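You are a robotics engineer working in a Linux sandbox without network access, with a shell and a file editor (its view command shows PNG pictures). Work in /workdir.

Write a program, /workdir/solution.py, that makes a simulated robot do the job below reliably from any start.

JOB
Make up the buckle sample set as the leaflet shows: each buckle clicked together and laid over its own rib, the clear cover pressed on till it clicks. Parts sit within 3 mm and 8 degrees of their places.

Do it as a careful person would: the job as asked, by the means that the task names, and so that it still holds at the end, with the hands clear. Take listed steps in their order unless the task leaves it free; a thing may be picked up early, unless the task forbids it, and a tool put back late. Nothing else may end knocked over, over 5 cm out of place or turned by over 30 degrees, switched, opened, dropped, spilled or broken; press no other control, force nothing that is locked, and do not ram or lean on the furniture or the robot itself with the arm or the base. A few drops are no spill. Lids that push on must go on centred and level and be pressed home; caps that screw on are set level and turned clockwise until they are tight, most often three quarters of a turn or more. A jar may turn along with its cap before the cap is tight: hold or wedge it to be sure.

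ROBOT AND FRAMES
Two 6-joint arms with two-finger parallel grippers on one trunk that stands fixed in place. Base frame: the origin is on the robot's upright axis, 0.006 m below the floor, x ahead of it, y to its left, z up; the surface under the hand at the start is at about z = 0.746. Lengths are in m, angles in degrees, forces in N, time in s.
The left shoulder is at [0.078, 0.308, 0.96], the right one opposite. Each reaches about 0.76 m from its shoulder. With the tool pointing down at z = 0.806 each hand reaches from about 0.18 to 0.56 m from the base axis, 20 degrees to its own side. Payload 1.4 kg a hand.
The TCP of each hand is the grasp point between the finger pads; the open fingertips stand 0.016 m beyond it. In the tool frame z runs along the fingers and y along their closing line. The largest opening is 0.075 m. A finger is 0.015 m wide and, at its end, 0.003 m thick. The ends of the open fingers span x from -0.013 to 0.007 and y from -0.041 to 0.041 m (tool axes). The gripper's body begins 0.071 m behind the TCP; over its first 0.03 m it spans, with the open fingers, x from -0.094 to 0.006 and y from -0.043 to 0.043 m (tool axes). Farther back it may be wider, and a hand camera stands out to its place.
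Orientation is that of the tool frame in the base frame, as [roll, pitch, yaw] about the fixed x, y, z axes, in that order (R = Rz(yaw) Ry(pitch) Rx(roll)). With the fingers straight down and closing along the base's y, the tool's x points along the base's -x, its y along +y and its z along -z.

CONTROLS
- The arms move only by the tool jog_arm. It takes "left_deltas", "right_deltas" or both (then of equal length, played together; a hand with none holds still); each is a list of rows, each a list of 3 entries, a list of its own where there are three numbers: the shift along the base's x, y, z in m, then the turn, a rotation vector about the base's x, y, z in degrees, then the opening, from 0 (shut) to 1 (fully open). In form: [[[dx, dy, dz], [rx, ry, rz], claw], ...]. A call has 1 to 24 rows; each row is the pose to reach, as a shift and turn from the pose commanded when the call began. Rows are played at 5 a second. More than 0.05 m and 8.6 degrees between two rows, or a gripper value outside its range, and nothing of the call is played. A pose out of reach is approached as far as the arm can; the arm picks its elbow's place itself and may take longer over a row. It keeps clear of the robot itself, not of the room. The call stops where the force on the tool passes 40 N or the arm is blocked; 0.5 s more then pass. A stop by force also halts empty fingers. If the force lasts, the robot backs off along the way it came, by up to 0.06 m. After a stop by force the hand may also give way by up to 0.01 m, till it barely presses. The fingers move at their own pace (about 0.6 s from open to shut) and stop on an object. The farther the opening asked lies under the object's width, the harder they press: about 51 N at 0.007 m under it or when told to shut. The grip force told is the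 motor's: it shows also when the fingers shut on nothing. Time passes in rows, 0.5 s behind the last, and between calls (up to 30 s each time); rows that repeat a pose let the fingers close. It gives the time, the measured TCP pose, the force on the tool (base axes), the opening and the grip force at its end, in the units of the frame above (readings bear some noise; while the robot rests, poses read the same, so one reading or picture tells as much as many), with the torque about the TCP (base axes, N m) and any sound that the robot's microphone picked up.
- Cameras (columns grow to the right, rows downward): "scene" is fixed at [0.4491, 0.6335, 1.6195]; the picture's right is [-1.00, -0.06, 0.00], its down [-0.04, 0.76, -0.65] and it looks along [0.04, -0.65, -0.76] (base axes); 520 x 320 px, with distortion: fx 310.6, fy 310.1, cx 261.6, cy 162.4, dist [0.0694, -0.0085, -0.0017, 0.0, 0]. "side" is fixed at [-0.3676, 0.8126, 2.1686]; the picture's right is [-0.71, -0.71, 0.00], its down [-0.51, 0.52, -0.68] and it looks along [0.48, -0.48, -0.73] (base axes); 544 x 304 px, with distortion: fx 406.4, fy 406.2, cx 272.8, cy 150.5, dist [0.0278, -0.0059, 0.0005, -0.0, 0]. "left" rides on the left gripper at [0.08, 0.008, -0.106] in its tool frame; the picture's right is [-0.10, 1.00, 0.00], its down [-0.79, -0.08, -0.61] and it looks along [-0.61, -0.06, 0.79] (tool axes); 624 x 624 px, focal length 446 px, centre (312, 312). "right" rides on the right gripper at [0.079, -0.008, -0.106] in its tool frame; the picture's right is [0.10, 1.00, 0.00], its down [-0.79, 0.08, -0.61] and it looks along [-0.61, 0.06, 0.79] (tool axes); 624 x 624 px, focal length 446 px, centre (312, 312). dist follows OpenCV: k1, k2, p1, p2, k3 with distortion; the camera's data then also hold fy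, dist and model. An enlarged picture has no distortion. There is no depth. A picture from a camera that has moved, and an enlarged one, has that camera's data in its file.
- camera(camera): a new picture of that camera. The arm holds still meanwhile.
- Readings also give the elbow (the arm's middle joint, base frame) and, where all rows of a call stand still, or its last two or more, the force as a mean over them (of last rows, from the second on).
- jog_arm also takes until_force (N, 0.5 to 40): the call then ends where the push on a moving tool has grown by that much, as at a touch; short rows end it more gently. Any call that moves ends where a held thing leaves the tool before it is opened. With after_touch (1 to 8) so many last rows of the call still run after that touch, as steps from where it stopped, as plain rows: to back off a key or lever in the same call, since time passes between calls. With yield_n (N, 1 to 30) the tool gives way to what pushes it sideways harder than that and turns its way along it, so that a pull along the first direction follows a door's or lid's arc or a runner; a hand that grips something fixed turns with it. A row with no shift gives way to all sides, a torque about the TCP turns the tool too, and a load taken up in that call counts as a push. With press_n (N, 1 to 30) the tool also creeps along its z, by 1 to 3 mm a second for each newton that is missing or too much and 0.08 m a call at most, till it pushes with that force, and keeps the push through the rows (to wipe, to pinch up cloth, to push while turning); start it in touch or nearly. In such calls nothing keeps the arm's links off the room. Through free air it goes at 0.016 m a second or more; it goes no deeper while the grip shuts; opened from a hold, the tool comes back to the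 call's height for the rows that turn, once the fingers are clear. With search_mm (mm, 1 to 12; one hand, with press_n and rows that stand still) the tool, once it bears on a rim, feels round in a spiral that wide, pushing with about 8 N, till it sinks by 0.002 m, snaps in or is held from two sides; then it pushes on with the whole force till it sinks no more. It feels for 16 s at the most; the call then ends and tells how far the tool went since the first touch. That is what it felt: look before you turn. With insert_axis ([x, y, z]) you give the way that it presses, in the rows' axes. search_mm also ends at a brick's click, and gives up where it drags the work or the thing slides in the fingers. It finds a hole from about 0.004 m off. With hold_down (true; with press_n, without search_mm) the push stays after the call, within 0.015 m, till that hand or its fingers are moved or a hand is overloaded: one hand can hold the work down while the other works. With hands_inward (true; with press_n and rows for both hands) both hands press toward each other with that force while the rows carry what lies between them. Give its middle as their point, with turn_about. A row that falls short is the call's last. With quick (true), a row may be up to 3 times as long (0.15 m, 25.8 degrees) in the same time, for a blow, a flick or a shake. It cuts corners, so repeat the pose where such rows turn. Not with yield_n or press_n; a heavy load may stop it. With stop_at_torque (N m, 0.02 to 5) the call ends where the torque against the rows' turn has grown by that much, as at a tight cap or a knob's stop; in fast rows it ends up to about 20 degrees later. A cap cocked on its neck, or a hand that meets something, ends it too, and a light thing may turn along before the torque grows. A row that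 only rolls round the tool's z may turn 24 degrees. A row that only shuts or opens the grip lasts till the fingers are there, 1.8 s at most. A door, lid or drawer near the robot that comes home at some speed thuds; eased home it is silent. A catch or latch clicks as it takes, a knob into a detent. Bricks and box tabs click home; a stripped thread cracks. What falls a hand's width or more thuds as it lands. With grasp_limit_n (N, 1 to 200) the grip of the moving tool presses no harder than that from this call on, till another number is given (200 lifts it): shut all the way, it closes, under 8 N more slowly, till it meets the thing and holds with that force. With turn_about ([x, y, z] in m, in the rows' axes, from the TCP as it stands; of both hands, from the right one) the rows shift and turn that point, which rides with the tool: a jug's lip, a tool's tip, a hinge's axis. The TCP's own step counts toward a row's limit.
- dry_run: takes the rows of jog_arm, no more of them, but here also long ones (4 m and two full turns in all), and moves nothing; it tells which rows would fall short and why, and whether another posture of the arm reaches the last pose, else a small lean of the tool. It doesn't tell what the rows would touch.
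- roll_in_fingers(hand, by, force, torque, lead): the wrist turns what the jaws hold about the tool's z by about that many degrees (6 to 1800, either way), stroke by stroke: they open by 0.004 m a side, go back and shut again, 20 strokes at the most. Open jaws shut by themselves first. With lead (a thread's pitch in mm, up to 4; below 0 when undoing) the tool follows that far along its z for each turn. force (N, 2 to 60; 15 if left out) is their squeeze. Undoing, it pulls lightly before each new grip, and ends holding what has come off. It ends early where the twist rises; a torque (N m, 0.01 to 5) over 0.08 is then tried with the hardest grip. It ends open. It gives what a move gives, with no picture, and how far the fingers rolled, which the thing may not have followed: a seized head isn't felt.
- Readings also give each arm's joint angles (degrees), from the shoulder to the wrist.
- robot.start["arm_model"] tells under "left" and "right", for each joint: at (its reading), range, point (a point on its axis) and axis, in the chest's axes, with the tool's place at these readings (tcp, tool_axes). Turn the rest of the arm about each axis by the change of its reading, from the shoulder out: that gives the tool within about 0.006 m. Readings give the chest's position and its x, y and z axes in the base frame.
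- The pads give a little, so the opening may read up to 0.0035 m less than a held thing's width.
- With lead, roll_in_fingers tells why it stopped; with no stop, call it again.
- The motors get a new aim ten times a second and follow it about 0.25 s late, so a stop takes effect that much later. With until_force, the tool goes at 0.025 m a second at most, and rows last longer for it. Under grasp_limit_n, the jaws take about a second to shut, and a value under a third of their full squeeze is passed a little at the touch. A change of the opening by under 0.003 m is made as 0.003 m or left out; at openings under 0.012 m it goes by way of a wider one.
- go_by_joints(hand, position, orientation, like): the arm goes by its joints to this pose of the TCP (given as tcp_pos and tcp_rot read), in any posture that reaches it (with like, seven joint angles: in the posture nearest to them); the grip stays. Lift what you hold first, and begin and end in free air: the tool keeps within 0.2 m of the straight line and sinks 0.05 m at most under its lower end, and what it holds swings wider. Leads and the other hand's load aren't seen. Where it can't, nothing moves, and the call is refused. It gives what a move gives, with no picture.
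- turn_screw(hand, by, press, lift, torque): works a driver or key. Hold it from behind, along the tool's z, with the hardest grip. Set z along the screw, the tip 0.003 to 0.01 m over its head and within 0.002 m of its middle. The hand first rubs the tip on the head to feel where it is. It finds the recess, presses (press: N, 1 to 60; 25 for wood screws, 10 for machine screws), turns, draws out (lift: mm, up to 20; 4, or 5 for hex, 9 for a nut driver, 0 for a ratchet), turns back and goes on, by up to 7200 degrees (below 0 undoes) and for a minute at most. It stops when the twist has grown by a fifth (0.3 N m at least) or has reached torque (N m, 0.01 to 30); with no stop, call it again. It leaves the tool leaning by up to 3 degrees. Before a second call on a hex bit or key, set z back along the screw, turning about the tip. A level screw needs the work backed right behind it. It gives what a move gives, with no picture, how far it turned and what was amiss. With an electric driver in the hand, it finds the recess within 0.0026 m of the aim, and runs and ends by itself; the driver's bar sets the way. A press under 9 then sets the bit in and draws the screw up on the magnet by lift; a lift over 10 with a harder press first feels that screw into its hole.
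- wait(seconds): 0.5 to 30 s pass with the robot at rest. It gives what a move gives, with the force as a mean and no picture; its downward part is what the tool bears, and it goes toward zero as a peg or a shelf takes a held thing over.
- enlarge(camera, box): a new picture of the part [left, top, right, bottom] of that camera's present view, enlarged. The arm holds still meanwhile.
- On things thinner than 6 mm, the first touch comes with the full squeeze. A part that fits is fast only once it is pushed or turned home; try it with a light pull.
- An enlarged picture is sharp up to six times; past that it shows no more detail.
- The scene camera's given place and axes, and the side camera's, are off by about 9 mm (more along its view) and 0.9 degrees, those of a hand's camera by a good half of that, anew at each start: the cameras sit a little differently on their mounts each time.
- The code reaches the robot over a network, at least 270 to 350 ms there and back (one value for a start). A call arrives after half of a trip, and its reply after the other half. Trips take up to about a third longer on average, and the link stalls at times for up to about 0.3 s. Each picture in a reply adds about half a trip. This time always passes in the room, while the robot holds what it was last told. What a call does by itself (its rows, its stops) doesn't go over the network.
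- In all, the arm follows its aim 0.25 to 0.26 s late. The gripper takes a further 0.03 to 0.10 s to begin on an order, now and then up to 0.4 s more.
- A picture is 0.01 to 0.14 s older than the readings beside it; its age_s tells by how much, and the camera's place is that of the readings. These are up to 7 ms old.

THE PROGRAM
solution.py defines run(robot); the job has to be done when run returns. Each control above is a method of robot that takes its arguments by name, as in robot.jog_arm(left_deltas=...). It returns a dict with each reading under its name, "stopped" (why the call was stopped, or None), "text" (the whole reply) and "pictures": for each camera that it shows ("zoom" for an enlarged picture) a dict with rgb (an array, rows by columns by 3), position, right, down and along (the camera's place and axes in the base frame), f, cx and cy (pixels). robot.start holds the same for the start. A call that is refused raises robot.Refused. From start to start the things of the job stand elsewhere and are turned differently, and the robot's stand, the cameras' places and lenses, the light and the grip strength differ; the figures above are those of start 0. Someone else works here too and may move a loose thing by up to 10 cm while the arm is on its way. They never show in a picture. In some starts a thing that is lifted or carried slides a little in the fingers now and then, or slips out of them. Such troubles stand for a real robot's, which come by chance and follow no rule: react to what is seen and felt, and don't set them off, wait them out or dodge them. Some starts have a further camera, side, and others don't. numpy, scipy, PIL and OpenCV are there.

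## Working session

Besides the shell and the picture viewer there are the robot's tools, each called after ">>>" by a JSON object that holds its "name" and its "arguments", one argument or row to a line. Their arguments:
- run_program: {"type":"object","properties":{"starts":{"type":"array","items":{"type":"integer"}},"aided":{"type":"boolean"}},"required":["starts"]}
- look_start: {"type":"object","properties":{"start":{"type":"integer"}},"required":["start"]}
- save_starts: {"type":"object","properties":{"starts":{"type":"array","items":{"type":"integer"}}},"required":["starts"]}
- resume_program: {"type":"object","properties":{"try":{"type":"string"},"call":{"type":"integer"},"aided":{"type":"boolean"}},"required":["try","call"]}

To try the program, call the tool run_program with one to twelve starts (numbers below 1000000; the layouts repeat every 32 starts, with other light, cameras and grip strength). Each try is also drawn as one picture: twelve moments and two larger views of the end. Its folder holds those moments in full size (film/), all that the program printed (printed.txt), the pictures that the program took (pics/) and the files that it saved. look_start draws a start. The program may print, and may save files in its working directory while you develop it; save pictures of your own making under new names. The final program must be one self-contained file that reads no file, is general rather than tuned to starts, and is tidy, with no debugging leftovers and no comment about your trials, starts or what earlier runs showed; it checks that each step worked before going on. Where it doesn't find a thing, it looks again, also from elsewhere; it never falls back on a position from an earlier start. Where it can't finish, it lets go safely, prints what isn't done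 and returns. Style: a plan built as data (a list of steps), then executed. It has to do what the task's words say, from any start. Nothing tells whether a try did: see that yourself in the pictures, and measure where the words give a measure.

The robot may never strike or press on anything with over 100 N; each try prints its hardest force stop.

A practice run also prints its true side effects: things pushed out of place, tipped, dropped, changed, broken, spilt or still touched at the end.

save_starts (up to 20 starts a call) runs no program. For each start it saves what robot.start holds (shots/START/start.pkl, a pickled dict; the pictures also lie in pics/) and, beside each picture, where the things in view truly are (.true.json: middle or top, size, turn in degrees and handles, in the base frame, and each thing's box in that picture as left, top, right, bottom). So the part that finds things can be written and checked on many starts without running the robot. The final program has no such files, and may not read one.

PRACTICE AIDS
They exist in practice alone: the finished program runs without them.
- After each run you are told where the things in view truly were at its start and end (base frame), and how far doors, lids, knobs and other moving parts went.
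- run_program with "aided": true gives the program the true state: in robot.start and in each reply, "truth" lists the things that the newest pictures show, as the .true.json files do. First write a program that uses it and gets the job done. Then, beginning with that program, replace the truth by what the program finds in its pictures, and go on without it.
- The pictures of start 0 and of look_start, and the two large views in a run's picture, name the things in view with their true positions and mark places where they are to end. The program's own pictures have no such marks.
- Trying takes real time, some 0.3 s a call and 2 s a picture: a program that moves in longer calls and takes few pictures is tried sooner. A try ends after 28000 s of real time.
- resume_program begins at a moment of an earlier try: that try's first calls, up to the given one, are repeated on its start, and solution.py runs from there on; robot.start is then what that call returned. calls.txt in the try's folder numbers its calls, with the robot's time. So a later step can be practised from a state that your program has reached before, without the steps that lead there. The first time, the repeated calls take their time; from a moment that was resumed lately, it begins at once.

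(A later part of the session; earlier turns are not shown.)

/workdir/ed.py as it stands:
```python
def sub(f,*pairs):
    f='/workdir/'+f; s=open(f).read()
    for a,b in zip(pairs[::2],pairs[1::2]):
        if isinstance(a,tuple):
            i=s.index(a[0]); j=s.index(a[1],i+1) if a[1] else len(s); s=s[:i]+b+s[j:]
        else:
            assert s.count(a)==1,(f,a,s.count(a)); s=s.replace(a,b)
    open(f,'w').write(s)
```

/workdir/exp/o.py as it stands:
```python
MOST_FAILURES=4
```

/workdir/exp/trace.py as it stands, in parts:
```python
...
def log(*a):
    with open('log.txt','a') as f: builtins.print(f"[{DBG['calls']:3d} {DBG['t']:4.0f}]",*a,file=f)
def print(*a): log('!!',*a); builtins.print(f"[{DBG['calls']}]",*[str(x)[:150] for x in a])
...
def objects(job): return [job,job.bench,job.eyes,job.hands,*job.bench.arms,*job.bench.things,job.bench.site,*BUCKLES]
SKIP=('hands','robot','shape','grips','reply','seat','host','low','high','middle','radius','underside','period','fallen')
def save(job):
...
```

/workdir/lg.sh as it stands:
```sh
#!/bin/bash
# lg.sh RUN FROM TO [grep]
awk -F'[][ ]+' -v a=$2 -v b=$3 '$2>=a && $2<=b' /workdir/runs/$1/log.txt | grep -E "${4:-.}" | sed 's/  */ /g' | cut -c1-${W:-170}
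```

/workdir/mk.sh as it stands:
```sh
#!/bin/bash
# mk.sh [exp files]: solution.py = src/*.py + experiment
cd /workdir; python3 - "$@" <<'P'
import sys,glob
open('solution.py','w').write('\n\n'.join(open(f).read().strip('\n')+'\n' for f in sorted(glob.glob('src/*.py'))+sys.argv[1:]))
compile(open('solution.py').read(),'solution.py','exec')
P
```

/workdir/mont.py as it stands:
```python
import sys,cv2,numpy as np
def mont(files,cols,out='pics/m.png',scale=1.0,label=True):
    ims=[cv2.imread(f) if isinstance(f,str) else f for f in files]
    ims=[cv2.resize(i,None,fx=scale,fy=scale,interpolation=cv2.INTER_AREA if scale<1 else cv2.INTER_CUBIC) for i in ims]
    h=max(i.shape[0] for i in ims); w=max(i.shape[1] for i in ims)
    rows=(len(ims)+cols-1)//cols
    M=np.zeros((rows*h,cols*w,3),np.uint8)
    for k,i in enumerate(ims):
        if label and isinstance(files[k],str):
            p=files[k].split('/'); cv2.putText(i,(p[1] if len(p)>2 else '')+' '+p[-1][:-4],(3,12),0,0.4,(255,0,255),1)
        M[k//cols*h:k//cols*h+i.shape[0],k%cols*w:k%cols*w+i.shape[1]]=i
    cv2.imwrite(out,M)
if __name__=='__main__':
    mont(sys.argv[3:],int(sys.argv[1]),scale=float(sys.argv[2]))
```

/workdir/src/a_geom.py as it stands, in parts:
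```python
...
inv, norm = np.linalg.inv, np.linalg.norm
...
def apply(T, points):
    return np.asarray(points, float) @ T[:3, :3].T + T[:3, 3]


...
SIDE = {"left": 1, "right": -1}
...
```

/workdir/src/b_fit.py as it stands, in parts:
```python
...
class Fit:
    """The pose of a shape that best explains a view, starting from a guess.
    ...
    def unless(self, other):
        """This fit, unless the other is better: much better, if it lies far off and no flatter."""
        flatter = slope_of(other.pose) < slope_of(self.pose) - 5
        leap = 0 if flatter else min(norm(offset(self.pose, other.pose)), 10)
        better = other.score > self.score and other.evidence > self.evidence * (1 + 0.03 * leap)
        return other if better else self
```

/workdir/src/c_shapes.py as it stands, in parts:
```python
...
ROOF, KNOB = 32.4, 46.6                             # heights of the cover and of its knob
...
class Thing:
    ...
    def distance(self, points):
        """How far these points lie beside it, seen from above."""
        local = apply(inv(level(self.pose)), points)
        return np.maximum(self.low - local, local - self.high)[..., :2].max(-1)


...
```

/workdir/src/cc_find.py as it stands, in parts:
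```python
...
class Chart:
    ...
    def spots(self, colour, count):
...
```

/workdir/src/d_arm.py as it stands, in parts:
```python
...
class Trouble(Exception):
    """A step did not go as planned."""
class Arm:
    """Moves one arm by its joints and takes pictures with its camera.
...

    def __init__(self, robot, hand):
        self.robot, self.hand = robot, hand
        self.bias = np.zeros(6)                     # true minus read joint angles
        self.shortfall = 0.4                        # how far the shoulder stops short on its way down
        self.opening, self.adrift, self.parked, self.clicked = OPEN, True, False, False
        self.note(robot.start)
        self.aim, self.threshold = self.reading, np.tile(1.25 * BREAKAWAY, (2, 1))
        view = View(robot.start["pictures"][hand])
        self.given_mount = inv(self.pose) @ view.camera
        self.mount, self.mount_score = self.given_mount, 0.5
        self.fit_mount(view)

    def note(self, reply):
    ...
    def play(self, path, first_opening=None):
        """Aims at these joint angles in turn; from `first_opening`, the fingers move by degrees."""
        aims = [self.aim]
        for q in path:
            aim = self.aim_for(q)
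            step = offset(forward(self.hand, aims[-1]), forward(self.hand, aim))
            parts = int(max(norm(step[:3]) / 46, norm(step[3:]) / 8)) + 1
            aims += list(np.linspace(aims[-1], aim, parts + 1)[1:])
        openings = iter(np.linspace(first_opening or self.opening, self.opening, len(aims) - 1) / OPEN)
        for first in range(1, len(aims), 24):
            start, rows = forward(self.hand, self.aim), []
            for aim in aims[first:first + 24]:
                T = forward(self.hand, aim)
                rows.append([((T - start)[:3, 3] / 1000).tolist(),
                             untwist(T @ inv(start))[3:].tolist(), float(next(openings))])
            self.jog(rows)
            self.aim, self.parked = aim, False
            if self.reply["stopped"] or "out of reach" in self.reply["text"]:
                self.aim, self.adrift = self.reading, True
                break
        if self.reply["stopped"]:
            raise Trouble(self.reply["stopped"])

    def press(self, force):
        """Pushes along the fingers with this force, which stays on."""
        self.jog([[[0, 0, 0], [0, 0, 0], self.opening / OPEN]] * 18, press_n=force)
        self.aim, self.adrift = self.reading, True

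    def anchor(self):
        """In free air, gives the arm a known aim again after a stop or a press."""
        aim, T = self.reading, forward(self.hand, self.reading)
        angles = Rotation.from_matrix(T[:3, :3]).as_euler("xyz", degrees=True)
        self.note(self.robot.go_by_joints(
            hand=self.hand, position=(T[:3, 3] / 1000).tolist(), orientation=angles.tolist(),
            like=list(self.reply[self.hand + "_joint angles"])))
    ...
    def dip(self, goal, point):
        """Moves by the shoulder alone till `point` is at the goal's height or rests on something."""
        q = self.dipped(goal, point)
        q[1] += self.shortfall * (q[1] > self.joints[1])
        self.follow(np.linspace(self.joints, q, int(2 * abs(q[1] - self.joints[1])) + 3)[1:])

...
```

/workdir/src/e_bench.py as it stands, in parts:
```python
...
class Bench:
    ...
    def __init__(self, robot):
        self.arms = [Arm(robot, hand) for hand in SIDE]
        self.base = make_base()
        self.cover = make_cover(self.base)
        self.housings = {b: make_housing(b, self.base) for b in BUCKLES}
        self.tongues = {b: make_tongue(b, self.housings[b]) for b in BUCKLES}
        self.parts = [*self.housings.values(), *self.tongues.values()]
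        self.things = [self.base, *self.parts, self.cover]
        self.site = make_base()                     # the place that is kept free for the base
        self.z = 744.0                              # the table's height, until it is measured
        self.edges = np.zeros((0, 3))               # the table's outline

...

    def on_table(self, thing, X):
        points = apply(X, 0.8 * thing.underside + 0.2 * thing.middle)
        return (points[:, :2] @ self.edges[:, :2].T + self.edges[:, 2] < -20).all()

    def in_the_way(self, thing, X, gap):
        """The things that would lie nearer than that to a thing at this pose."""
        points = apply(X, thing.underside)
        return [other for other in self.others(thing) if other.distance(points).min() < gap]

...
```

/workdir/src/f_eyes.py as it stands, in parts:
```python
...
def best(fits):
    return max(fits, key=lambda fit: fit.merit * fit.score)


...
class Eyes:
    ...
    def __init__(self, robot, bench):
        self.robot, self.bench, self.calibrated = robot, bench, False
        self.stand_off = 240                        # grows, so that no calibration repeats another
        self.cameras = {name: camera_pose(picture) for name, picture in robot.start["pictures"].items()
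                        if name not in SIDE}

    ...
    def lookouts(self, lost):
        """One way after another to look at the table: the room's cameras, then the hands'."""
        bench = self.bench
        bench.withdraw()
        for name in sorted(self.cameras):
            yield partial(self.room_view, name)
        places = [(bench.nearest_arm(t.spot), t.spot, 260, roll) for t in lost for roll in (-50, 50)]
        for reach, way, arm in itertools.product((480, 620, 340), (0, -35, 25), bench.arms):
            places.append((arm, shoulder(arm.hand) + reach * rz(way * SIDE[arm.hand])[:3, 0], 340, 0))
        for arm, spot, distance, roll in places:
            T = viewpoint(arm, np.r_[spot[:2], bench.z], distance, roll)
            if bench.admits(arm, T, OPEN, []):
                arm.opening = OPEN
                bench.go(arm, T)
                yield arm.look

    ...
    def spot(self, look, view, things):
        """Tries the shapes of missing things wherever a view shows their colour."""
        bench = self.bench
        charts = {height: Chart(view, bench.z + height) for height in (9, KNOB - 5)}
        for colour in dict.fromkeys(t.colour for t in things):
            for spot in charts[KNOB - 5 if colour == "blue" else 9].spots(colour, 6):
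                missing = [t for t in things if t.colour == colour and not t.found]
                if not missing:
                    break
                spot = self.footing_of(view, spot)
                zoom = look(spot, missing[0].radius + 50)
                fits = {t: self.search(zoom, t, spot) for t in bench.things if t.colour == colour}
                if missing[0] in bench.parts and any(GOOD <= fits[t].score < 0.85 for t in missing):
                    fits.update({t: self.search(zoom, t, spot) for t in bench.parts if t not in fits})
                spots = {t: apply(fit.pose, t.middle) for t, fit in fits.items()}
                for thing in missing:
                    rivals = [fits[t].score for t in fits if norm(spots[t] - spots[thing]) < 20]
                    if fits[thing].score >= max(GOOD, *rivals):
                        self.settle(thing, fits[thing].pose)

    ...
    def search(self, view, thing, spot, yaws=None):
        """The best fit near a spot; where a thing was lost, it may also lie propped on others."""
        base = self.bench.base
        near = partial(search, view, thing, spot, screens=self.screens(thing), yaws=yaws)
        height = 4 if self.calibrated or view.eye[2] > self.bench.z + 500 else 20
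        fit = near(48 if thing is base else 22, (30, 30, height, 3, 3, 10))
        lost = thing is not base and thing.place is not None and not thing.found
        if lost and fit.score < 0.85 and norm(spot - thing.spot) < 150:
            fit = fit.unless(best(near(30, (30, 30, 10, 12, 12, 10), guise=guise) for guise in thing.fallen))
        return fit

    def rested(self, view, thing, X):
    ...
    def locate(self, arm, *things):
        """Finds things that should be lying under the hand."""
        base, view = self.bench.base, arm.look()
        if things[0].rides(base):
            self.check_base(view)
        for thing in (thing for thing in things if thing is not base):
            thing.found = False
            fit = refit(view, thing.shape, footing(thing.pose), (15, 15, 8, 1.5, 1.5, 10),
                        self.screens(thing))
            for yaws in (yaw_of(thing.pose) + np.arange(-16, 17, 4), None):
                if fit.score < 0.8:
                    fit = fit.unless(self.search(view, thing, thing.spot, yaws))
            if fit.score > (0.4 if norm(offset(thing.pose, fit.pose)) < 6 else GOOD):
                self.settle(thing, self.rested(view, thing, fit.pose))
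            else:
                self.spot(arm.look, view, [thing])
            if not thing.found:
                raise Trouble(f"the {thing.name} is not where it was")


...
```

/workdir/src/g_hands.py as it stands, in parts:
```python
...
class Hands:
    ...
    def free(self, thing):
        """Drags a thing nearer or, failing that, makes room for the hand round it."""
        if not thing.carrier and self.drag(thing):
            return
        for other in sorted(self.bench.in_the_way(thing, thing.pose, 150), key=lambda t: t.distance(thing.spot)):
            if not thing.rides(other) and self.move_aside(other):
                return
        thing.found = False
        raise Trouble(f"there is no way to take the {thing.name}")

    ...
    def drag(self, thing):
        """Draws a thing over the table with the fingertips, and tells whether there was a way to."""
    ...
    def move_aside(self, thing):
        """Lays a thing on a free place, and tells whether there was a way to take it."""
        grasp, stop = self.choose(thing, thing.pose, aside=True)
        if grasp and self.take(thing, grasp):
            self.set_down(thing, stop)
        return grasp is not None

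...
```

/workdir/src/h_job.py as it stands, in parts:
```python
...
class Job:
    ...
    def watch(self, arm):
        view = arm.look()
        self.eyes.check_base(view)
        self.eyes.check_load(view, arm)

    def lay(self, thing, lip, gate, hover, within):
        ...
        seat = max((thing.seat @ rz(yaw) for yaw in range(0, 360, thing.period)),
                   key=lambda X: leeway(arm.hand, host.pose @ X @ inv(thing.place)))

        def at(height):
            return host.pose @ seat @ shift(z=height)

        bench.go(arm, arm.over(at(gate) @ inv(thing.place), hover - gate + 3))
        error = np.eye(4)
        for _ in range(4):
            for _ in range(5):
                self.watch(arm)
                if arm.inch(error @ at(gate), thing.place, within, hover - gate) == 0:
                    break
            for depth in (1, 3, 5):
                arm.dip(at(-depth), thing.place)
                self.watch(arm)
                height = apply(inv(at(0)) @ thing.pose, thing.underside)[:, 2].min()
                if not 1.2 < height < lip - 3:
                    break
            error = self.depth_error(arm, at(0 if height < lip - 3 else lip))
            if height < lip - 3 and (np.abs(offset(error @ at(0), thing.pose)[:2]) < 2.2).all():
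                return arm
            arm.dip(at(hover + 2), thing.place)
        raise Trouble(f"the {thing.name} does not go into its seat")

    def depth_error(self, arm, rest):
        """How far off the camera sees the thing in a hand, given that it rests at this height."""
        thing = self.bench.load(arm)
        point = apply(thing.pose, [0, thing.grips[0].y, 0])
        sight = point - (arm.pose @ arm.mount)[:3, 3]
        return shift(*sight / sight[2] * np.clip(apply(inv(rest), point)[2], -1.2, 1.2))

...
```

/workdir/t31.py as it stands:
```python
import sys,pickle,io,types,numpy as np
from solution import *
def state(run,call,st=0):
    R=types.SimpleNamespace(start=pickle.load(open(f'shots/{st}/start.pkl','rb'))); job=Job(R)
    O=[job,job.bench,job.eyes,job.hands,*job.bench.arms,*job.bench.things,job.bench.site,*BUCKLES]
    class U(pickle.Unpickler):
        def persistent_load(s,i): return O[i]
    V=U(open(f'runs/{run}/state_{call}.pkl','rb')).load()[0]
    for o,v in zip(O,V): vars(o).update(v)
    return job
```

```bash
cd /workdir && ./lg.sh 045_start79 608 660 "search|spot" | cut -c1-90; python3 mont.py 4 0.65 runs/045_start79/v{128,129,130,131,137,138,146,149,150,151,152,153}.jpg
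```

```text
[614 1415] search v121 cover [578. 420. 738.] 0.32 198
[615 1415] search v122 cover [ 150. -316. 738.] 0.31 200
[616 1415] search v123 cover [150. -60. 738.] 0.32 200
[617 1415] search v124 cover [150. 48. 738.] 0.3 200
[618 1415] search v125 cover [ 150. -392. 738.] 0.38 200
[619 1415] search v126 cover [150. 4. 738.] 0.3 200
[619 1415] spot v126 missing ['cover']
[621 1415] search v128 cover [410. -72. 738.] 1.0 124
[621 1415] spot v128 missing []
[638 1459] search v132 cover [582. 420. 738.] 0.34 200
[639 1459] search v133 cover [150. -32. 738.] 0.27 200
[640 1459] search v134 cover [ 150. -280. 738.] 0.3 200
[641 1459] search v135 cover [ 150. -440. 738.] 0.32 200
[642 1459] search v136 cover [150. -76. 738.] 0.3 200
[643 1459] search v137 cover [287. -46. 750.] 0.76 66
[643 1459] spot v137 missing []
[648 1479] search v140 cover [293. -57. 750.] 0.22 136
[649 1479] search v141 cover [330. -72. 750.] 0.43 55
[650 1479] search v142 cover [372. 15. 750.] 0.33 34
[651 1479] search v143 cover [323. -31. 750.] 0.54 121
[652 1479] search v144 cover [174. -84. 738.] 0.11 103
[653 1479] search v145 cover [410. -0. 750.] 0.33 159
[653 1479] spot v145 missing ['cover']
[658 1499] search v147 cover [578. 420. 738.] 0.35 197
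[659 1499] search v148 cover [287. -46. 750.] 0.46 61
[660 1499] search v149 cover [150. 0. 738.] 0.62 90
[660 1499] spot v149 missing []
```

View /workdir/pics/m.png

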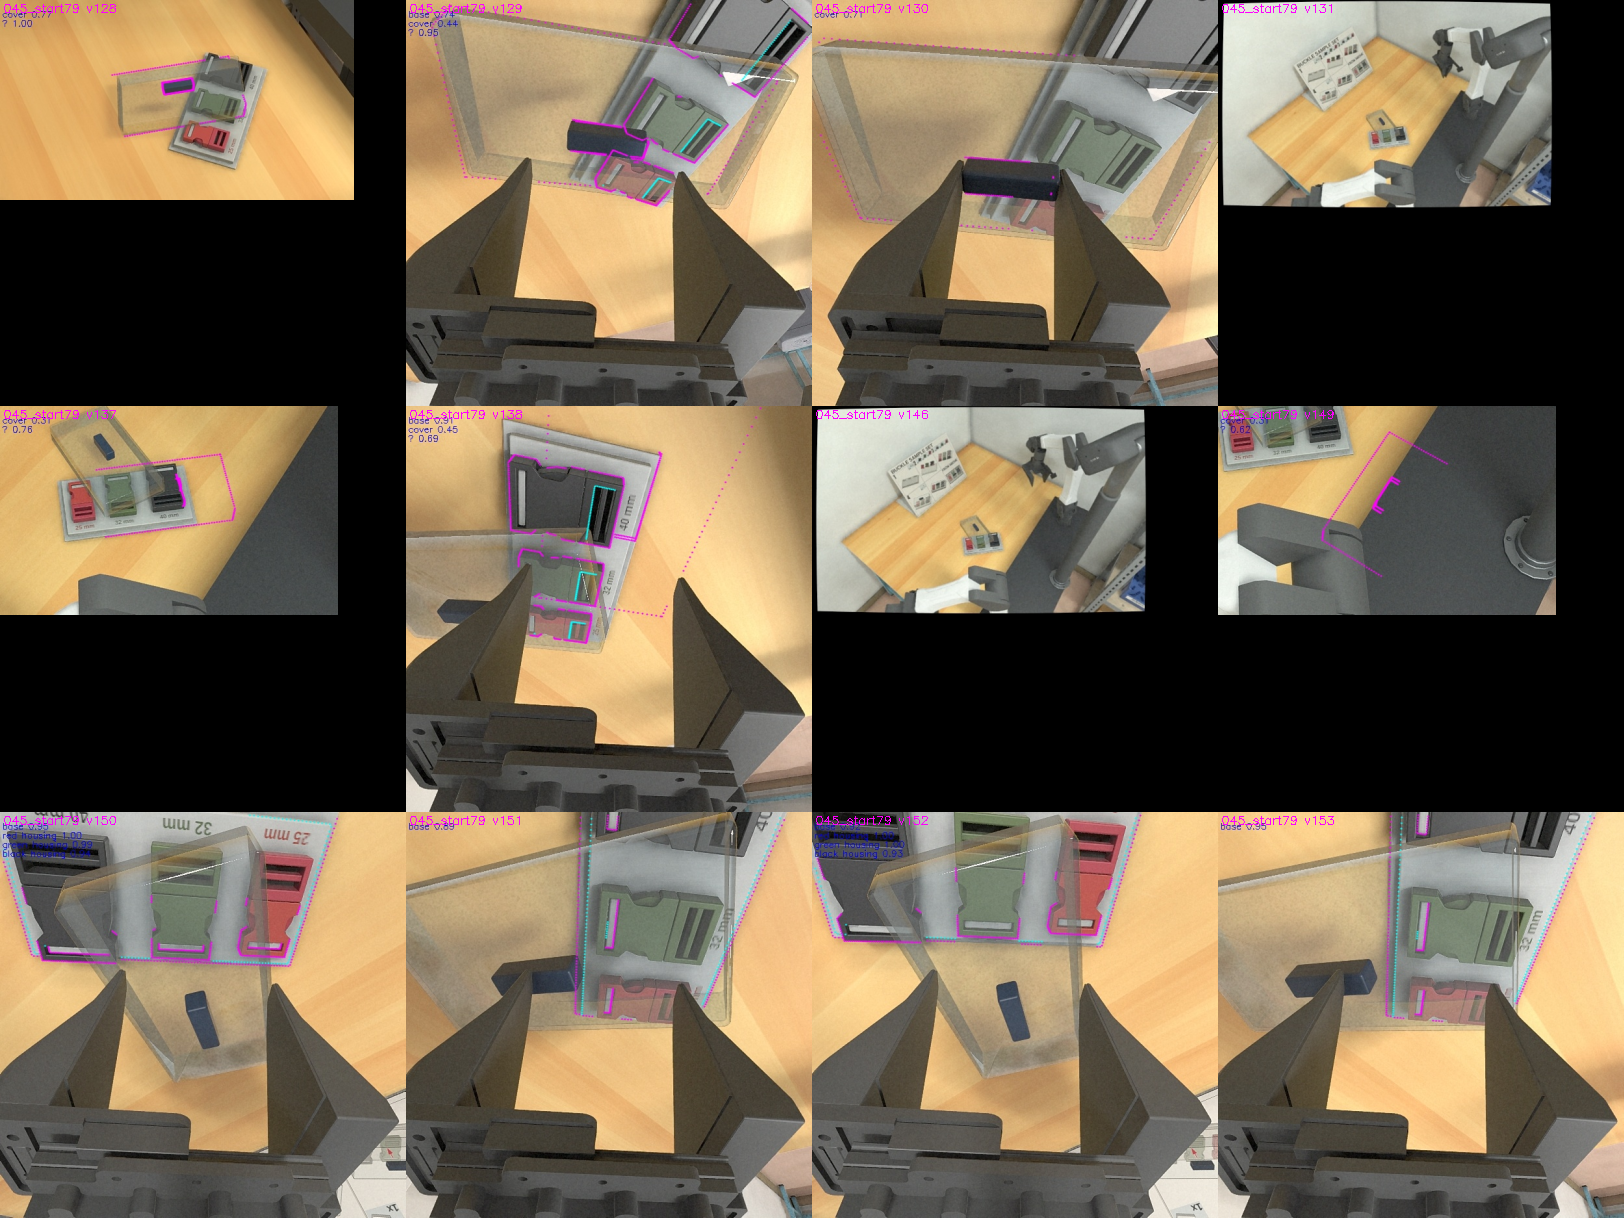

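```bash
cd /workdir && cat > /tmp/e5.py <<'E'
from ed import sub
sub('src/d_arm.py',
'''    def __init__(self, robot, hand):
        self.robot, self.hand = robot, hand
''','''    def __init__(self, robot, hand, pair):
        self.robot, self.hand, self.pair = robot, hand, pair
''',
'''                self.aim, self.adrift = self.reading, True
                break
''','''                self.cast_off()
                break
''',
'''press_n=force)
        self.aim, self.adrift = self.reading, True
''','''press_n=force)
        self.cast_off()

    def cast_off(self):
        """Notes that the robot has set the aims of both arms to about where they are."""
        for arm in self.pair:
            arm.note(self.reply)
            arm.aim, arm.adrift = arm.reading, True
''')
sub('src/e_bench.py',
'''        self.arms = [Arm(robot, hand) for hand in SIDE]
''','''        self.arms = []
        self.arms += [Arm(robot, hand, self.arms) for hand in SIDE]
''',
('''    def on_table(self, thing, X):''','''    def in_the_way'''),
'''    def inland(self, points):
        """How far these points keep from the table's edges."""
        return -(points[..., :2] @ self.edges[:, :2].T + self.edges[:, 2]).max(initial=-np.inf)

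    def on_table(self, thing, X):
        return self.inland(apply(X, 0.8 * thing.underside + 0.2 * thing.middle)) > 20

''')
sub('src/f_eyes.py',
'''            for spot in charts[KNOB - 5 if colour == "blue" else 9].spots(colour, 6):
''','''            spots = charts[KNOB - 5 if colour == "blue" else 9].spots(colour, 16)
            for spot in [spot for spot in spots if bench.inland(spot) > 5][:6]:
''',
'''                spots = {t: apply(fit.pose, t.middle) for t, fit in fits.items()}
                for thing in missing:
                    rivals = [fits[t].score for t in fits if norm(spots[t] - spots[thing]) < 20]
''','''                middles = {t: apply(fit.pose, t.middle) for t, fit in fits.items()}
                for thing in missing:
                    rivals = [fits[t].score for t in fits if norm(middles[t] - middles[thing]) < 20]
''',
'''            fit = fit.unless(best(near(30, (30, 30, 10, 12, 12, 10), guise=guise) for guise in thing.fallen))
        return fit
''','''            propped = best(near(30, (30, 30, 10, 12, 12, 10), guise=guise) for guise in thing.fallen)
            fit = fit.unless(propped) if propped.score > 0.82 else fit
        return fit
''')
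sub('src/g_hands.py',
('''        if not thing.carrier and self.drag(thing):''','''        thing.found = False
        raise Trouble(f"there is no way'''),
'''        bench = self.bench
        if not thing.carrier and self.drag(thing):
            return
        for other in sorted(bench.in_the_way(thing, thing.pose, 150), key=lambda t: t.distance(thing.spot)):
            laden = other is bench.base and any(t.carrier is other for t in bench.things)
            if not laden and self.move_aside(other):
                return
''')
sub('src/h_job.py',
'''        for _ in range(4):
            for _ in range(5):
                self.watch(arm)
''','''        for doubt in (1.2, 4, 2, 6):
            for _ in range(5):
                self.watch(arm)
''',
'''at(0 if height < lip - 3 else lip))
''','''at(0 if height < lip - 3 else lip), doubt)
''',
'''            arm.dip(at(hover + 2), thing.place)
''','''            arm.dip(at(max(hover + 2, height + 8)), thing.place)
''',
'''    def depth_error(self, arm, rest):
        """How far off the camera sees the thing in a hand, given that it rests at this height."""
''','''    def depth_error(self, arm, rest, doubt):
        """How far off, up to `doubt`, the camera sees a held thing, given that it rests at this height."""
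''',
'''-1.2, 1.2))''','''-doubt, doubt))''')
E
PYTHONPATH=. python3 /tmp/e5.py; grep -n "self.spot(" src/*.py; ./lg.sh 045_start79 140 430 "watch|!!" | awk 'NR%4==1' | head -12;  ./lg.sh 045_start82 175 205; ./lg.sh 045_start83 228 258 | grep -v "search\|housing s\|tongue s"; ./lg.sh 045_start81 40 80 | grep -v "search\|housing \|tongue "
```

```text
src/f_eyes.py:65:            self.spot(look, look(), things)
src/f_eyes.py:237:                self.spot(arm.look, view, [thing])
[154 360] watch v049 base:0.97/113 black housing:1.00/147 seat[-2.43 7.61 18.43 8.53 -0.19 0.79] B [ 340.7 -17.9 0.5 -134.9 0.1]
[206 474] watch v053 base:0.97/110 black housing:0.99/147 seat[ 2.69 15.75 29.92 2.59 -1.6 0.05] B [ 340.5 -16.6 0. -134.8 0.1]
[248 565] watch v057 base:0.98/95 black housing:0.99/140 seat[ 1.36 6.89 21.38 1.14 -1.05 0.01] B [ 340.8 -16.6 0.1 -134.7 0.1]
[290 658] watch v061 base:0.95/85 black housing:0.99/145 seat[ 4.86 20.33 20.1 2.53 -0.96 0.06] B [ 341. -17.2 -0.4 -134.7 0. ]
[342 772] watch v065 base:0.99/88 black housing:0.99/146 seat[ 1.85 18.59 26.45 3.25 -1.48 0.44] B [ 341. -16.9 0. -134.7 0. ]
[384 866] watch v069 base:0.98/102 black housing:0.99/146 seat[ 0.36 12.31 22. 1.87 -0.82 0.29] B [ 340.8 -17.1 0. -134.7 0.1]
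[425 961] !! lay the black housing over its rib: the black housing does not go into its seat
[176 420] locate r v067 base:1.00/183 red housing:1.00/109 red tongue:0.88/185 seat[-0.76 11.95 0.1 0.5 0. -1.16]
[179 430] land [-2.33 -1.2 -0.84] [-0.46 0.63 0.23] F [ 0.7 -1.1 0.5]
[182 436] locate r v068 base:0.85/177 red housing:0.99/90 red tongue:0.96/118 seat[-0.34 26.11 0.22 0.5 -0. 0.04]
[182 436] STEP click the red buckle shut cpu 55
[184 439] locate r v069 base:0.99/175 red housing:1.00/90 red tongue:0.99/118 seat[-0.32 26.2 0.22 0.5 -0. 0. ]
[189 452] land [2.05 3.72 4.49] [ 0.3 0.26 -0.4 ] F [-3. -3.6 0.5]
[190 454] grip 0.0
[192 459] !! click the red buckle shut: the red buckle did not click
[192 459] STEP let go safely cpu 56
[194 463] STEP check the housings cpu 56
[196 469] locate r v070 base:0.95/315 red housing:1.00/79 green housing:0.99/124 black housing:0.96/106 seat[ 0.83 -0.28 -0. -0.01 0. 0.58]
[196 469] inspect seat[-0.41 0.51 -0. -0. -0. -0.1 ] seat[-0.34 -0.03 -0. -0. -0. -0.14] seat[ 0.83 -0.28 -0. -0.01 0. 0.58]
[196 469] STEP click the red buckle shut cpu 57
[198 475] locate r v071 base:1.00/202 red housing:1.00/92 red tongue:0.97/119 seat[-0.25 26.21 0.23 0.5 -0. -0.08]
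[202 486] land [ 0.62 -0.2 3.62] [-0.06 -0.2 0.04] F [-2.7 -2.9 0.6]
[203 488] < jog_arm ['heard: snap']
[203 488] grip 45.9
[205 493] STEP line up the green tongue cpu 58
[205 493] choose green tongue ('right', 'yaw', 90, 'x', 0, 'tilt', 0, 65.0, None)
[229 532] land [-1.74 -0.56 -0.91] [ 0.25 -0.08 -0.09] F [1.2 1.3 0.3]
[232 538] locate r v087 base:0.79/234 green housing:1.00/97 green tongue:0.82/163 seat[-0.57 30.11 0.26 0.5 0. -0.09]
[232 538] STEP click the green buckle shut cpu 56
[234 541] locate r v088 base:1.00/260 green housing:1.00/98 green tongue:0.97/136 seat[-0.57 30.1 0.26 0.5 0. -0.05]
[236 548] land [1.72 1.99 3.7 ] [-0.01 -0.65 -0.41] F [0. 0.2 0.5]
[237 550] < jog_arm ['heard: snap']
[237 550] grip 49.9
[239 554] STEP line up the black tongue cpu 56
[239 554] choose black tongue ('right', 'yaw', 90, 'x', 0, 'tilt', 4, 73.0, None)
[245 562] spot v092 missing ['black tongue']
[245 562] locate r v092 black housing:0.27/105 black tongue:0.14/97 [ 505.7 -539. -0.9 -81.2 0.6]
[245 562] take width 74.9 49
[245 562] !! line up the black tongue: the black tongue is not where it was
[245 562] STEP let go safely cpu 76
[247 588] STEP find the parts cpu 76
[251 592] spot v095 missing []
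[251 592] base [ 364.8 -18.7 1.5 -141.6 0.6]
[251 592] black tongue [ 415.3 -566.2 -1. -85.5 0.9]
[251 592] cover [ 666.1 -163.1 -1.2 82.6 1.9]
[251 592] STEP check the housings cpu 79
[253 602] locate r v096 base:0.94/338 red housing:1.00/76 green housing:1.00/72 black housing:0.97/103 seat[ 0.47 0.3 0. -0. 0. 0.45]
[253 602] inspect seat[-0.5 0.3 0. -0. -0. -0.16] seat[-0.54 -0.04 0. 0. 0. -0.36] seat[ 0.47 0.3 0. -0. 0. 0.45]
[253 602] STEP line up the black tongue cpu 80
[253 602] choose black tongue ('right', 'yaw', 90, 'x', 0, 'tilt', 0, 73.0, None)
[256 611] locate r v097 black tongue:0.99/281 [ 418.6 -574.8 0.9 -84.3 1.3]
[258 618] land [-0.74 2.46 -2.13] [-0.05 0.52 -0.35] F [-1.1 -0.5 0.4]
[ 40 88] spot v022 missing []
[ 40 88] base [448.2 -10.1 0. 2.4 0. ]
[ 40 88] cover [638.6 -53.7 -1.6 87.3 2.3]
[ 40 88] STEP draw the base near cpu 21
[ 40 88] choose base ('left', 'yaw', 0, 'x', -9, 'tilt', 0, 28.7, None)
[ 42 108] locate l v023 base:1.00/395 [451.3 -9.5 -0.6 2.5 0.3]
[ 44 115] land [ 0.8 0.16 -0. ] [ 0.12 -0.23 -0.31] F [-0.8 1. 0.5]
[ 45 117] grip 4.5
[ 46 117] take width 4.5 4.7
[ 47 120] < jog_arm ['stopped in row 7 (left hand): the held thing left the tool; the commanded pose is now the measured one']
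[ 47 120] !! draw the base near: stopped in row 7 (left hand): the held thing left the tool; the commanded pose is now the measured one
[ 47 120] STEP let go safely cpu 22
[ 48 122] grip 0.0
[ 50 126] STEP find the base cpu 22
[ 55 135] spot v026 missing []
[ 55 135] base [444.6 -7. -1.7 2.6 1.5]
[ 55 135] STEP draw the base near cpu 23
[ 55 135] choose base ('left', 'yaw', 0, 'x', -9, 'tilt', 0, 28.7, None)
[ 57 143] locate l v027 base:0.99/392 [447. -5.2 -0.7 2.2 0.2]
[ 59 150] land [-2.22 0.86 -1.3 ] [-0.34 0.27 0.01] F [ 1.2 -0.6 -0.3]
[ 60 151] grip 4.3
[ 61 151] take width 4.3 4.7
[ 62 154] < jog_arm ['stopped in row 6 (left hand): the held thing left the tool; the commanded pose is now the measured one']
[ 62 154] !! draw the base near: stopped in row 6 (left hand): the held thing left the tool; the commanded pose is now the measured one
[ 62 154] STEP let go safely cpu 24
[ 63 156] grip 0.0
[ 65 161] STEP find the base cpu 24
[ 70 169] spot v030 missing []
[ 70 169] base [441.2 -2.3 -1.7 2.7 1.5]
[ 70 169] STEP draw the base near cpu 25
[ 70 169] choose base ('left', 'yaw', 0, 'x', -9, 'tilt', 0, 28.7, None)
[ 72 177] locate l v031 base:0.99/385 [441.8 -0.5 -1.3 2.2 0.2]
[ 74 184] land [-1.74 2.06 1.11] [-0.4 0.53 0.01] F [-1.6 0.2 0.7]
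[ 75 186] grip 4.3
[ 76 186] take width 4.3 4.7
```

```bash
cd /workdir && cat > /tmp/e6.py <<'E'
from ed import sub
sub('src/f_eyes.py',
'''[spot for spot in spots if bench.inland(spot) > 5][:6]''','''sorted(spots, key=lambda spot: bench.inland(spot) < 5)[:6]''')
E
PYTHONPATH=. python3 /tmp/e6.py; ./mk.sh; python3 lint.py | grep -v foreign; cat > t38.py <<'E'
from t31 import *
import glob,re
for r in sorted(glob.glob('runs/04[245]*')):
    L=[l for l in open(r+'/log.txt') if 'STEP' in l]; i=next(i for i,l in enumerate(L) if 'find the parts' in l)
    j=state(r[5:],int(re.search(r'\d+',L[i+1])[0])); b=j.bench
    print(r[-2:],round(min(b.inland(t.spot) for t in b.things)),round(b.inland(np.array([150.,0,0]))),end=' | ')
E
python3 t38.py
```

```text
ARITY 776 re.search('heard.*(snap|click)', reply['text'])
unbound {'trouble'}
unused ['run']
long [1146, 1305, 1817, 1826]
58 103 -84 | 59 118 -10 | 60 175 0 | 61 108 0 | 62 234 0 | 63 146 0 | 64 167 0 | 65 179 -4 | 66 163 -16 | 67 222 0 | 58 103 -84 | 68 154 0 | 69 187 0 | 70 172 -8 | 71 196 0 | 72 213 -8 | 73 143 0 | 74 182 0 | 75 210 -12 | 76 147 0 | 77 188 0 | 78 187 0 | 79 163 0 | 80 212 0 | 81 155 0 | 82 181 0 | 83 133 -8 | 84 149 -6 | 85 166 0 | 86 154 0 | 87 148 -8 | 90 130 0 | 
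```

```bash
cd /workdir && sed -i "s/SKIP=('hands',/SKIP=('pair','hands',/" exp/trace.py && ./mk.sh exp/o.py exp/trace.py
```

```text
(no output)
```

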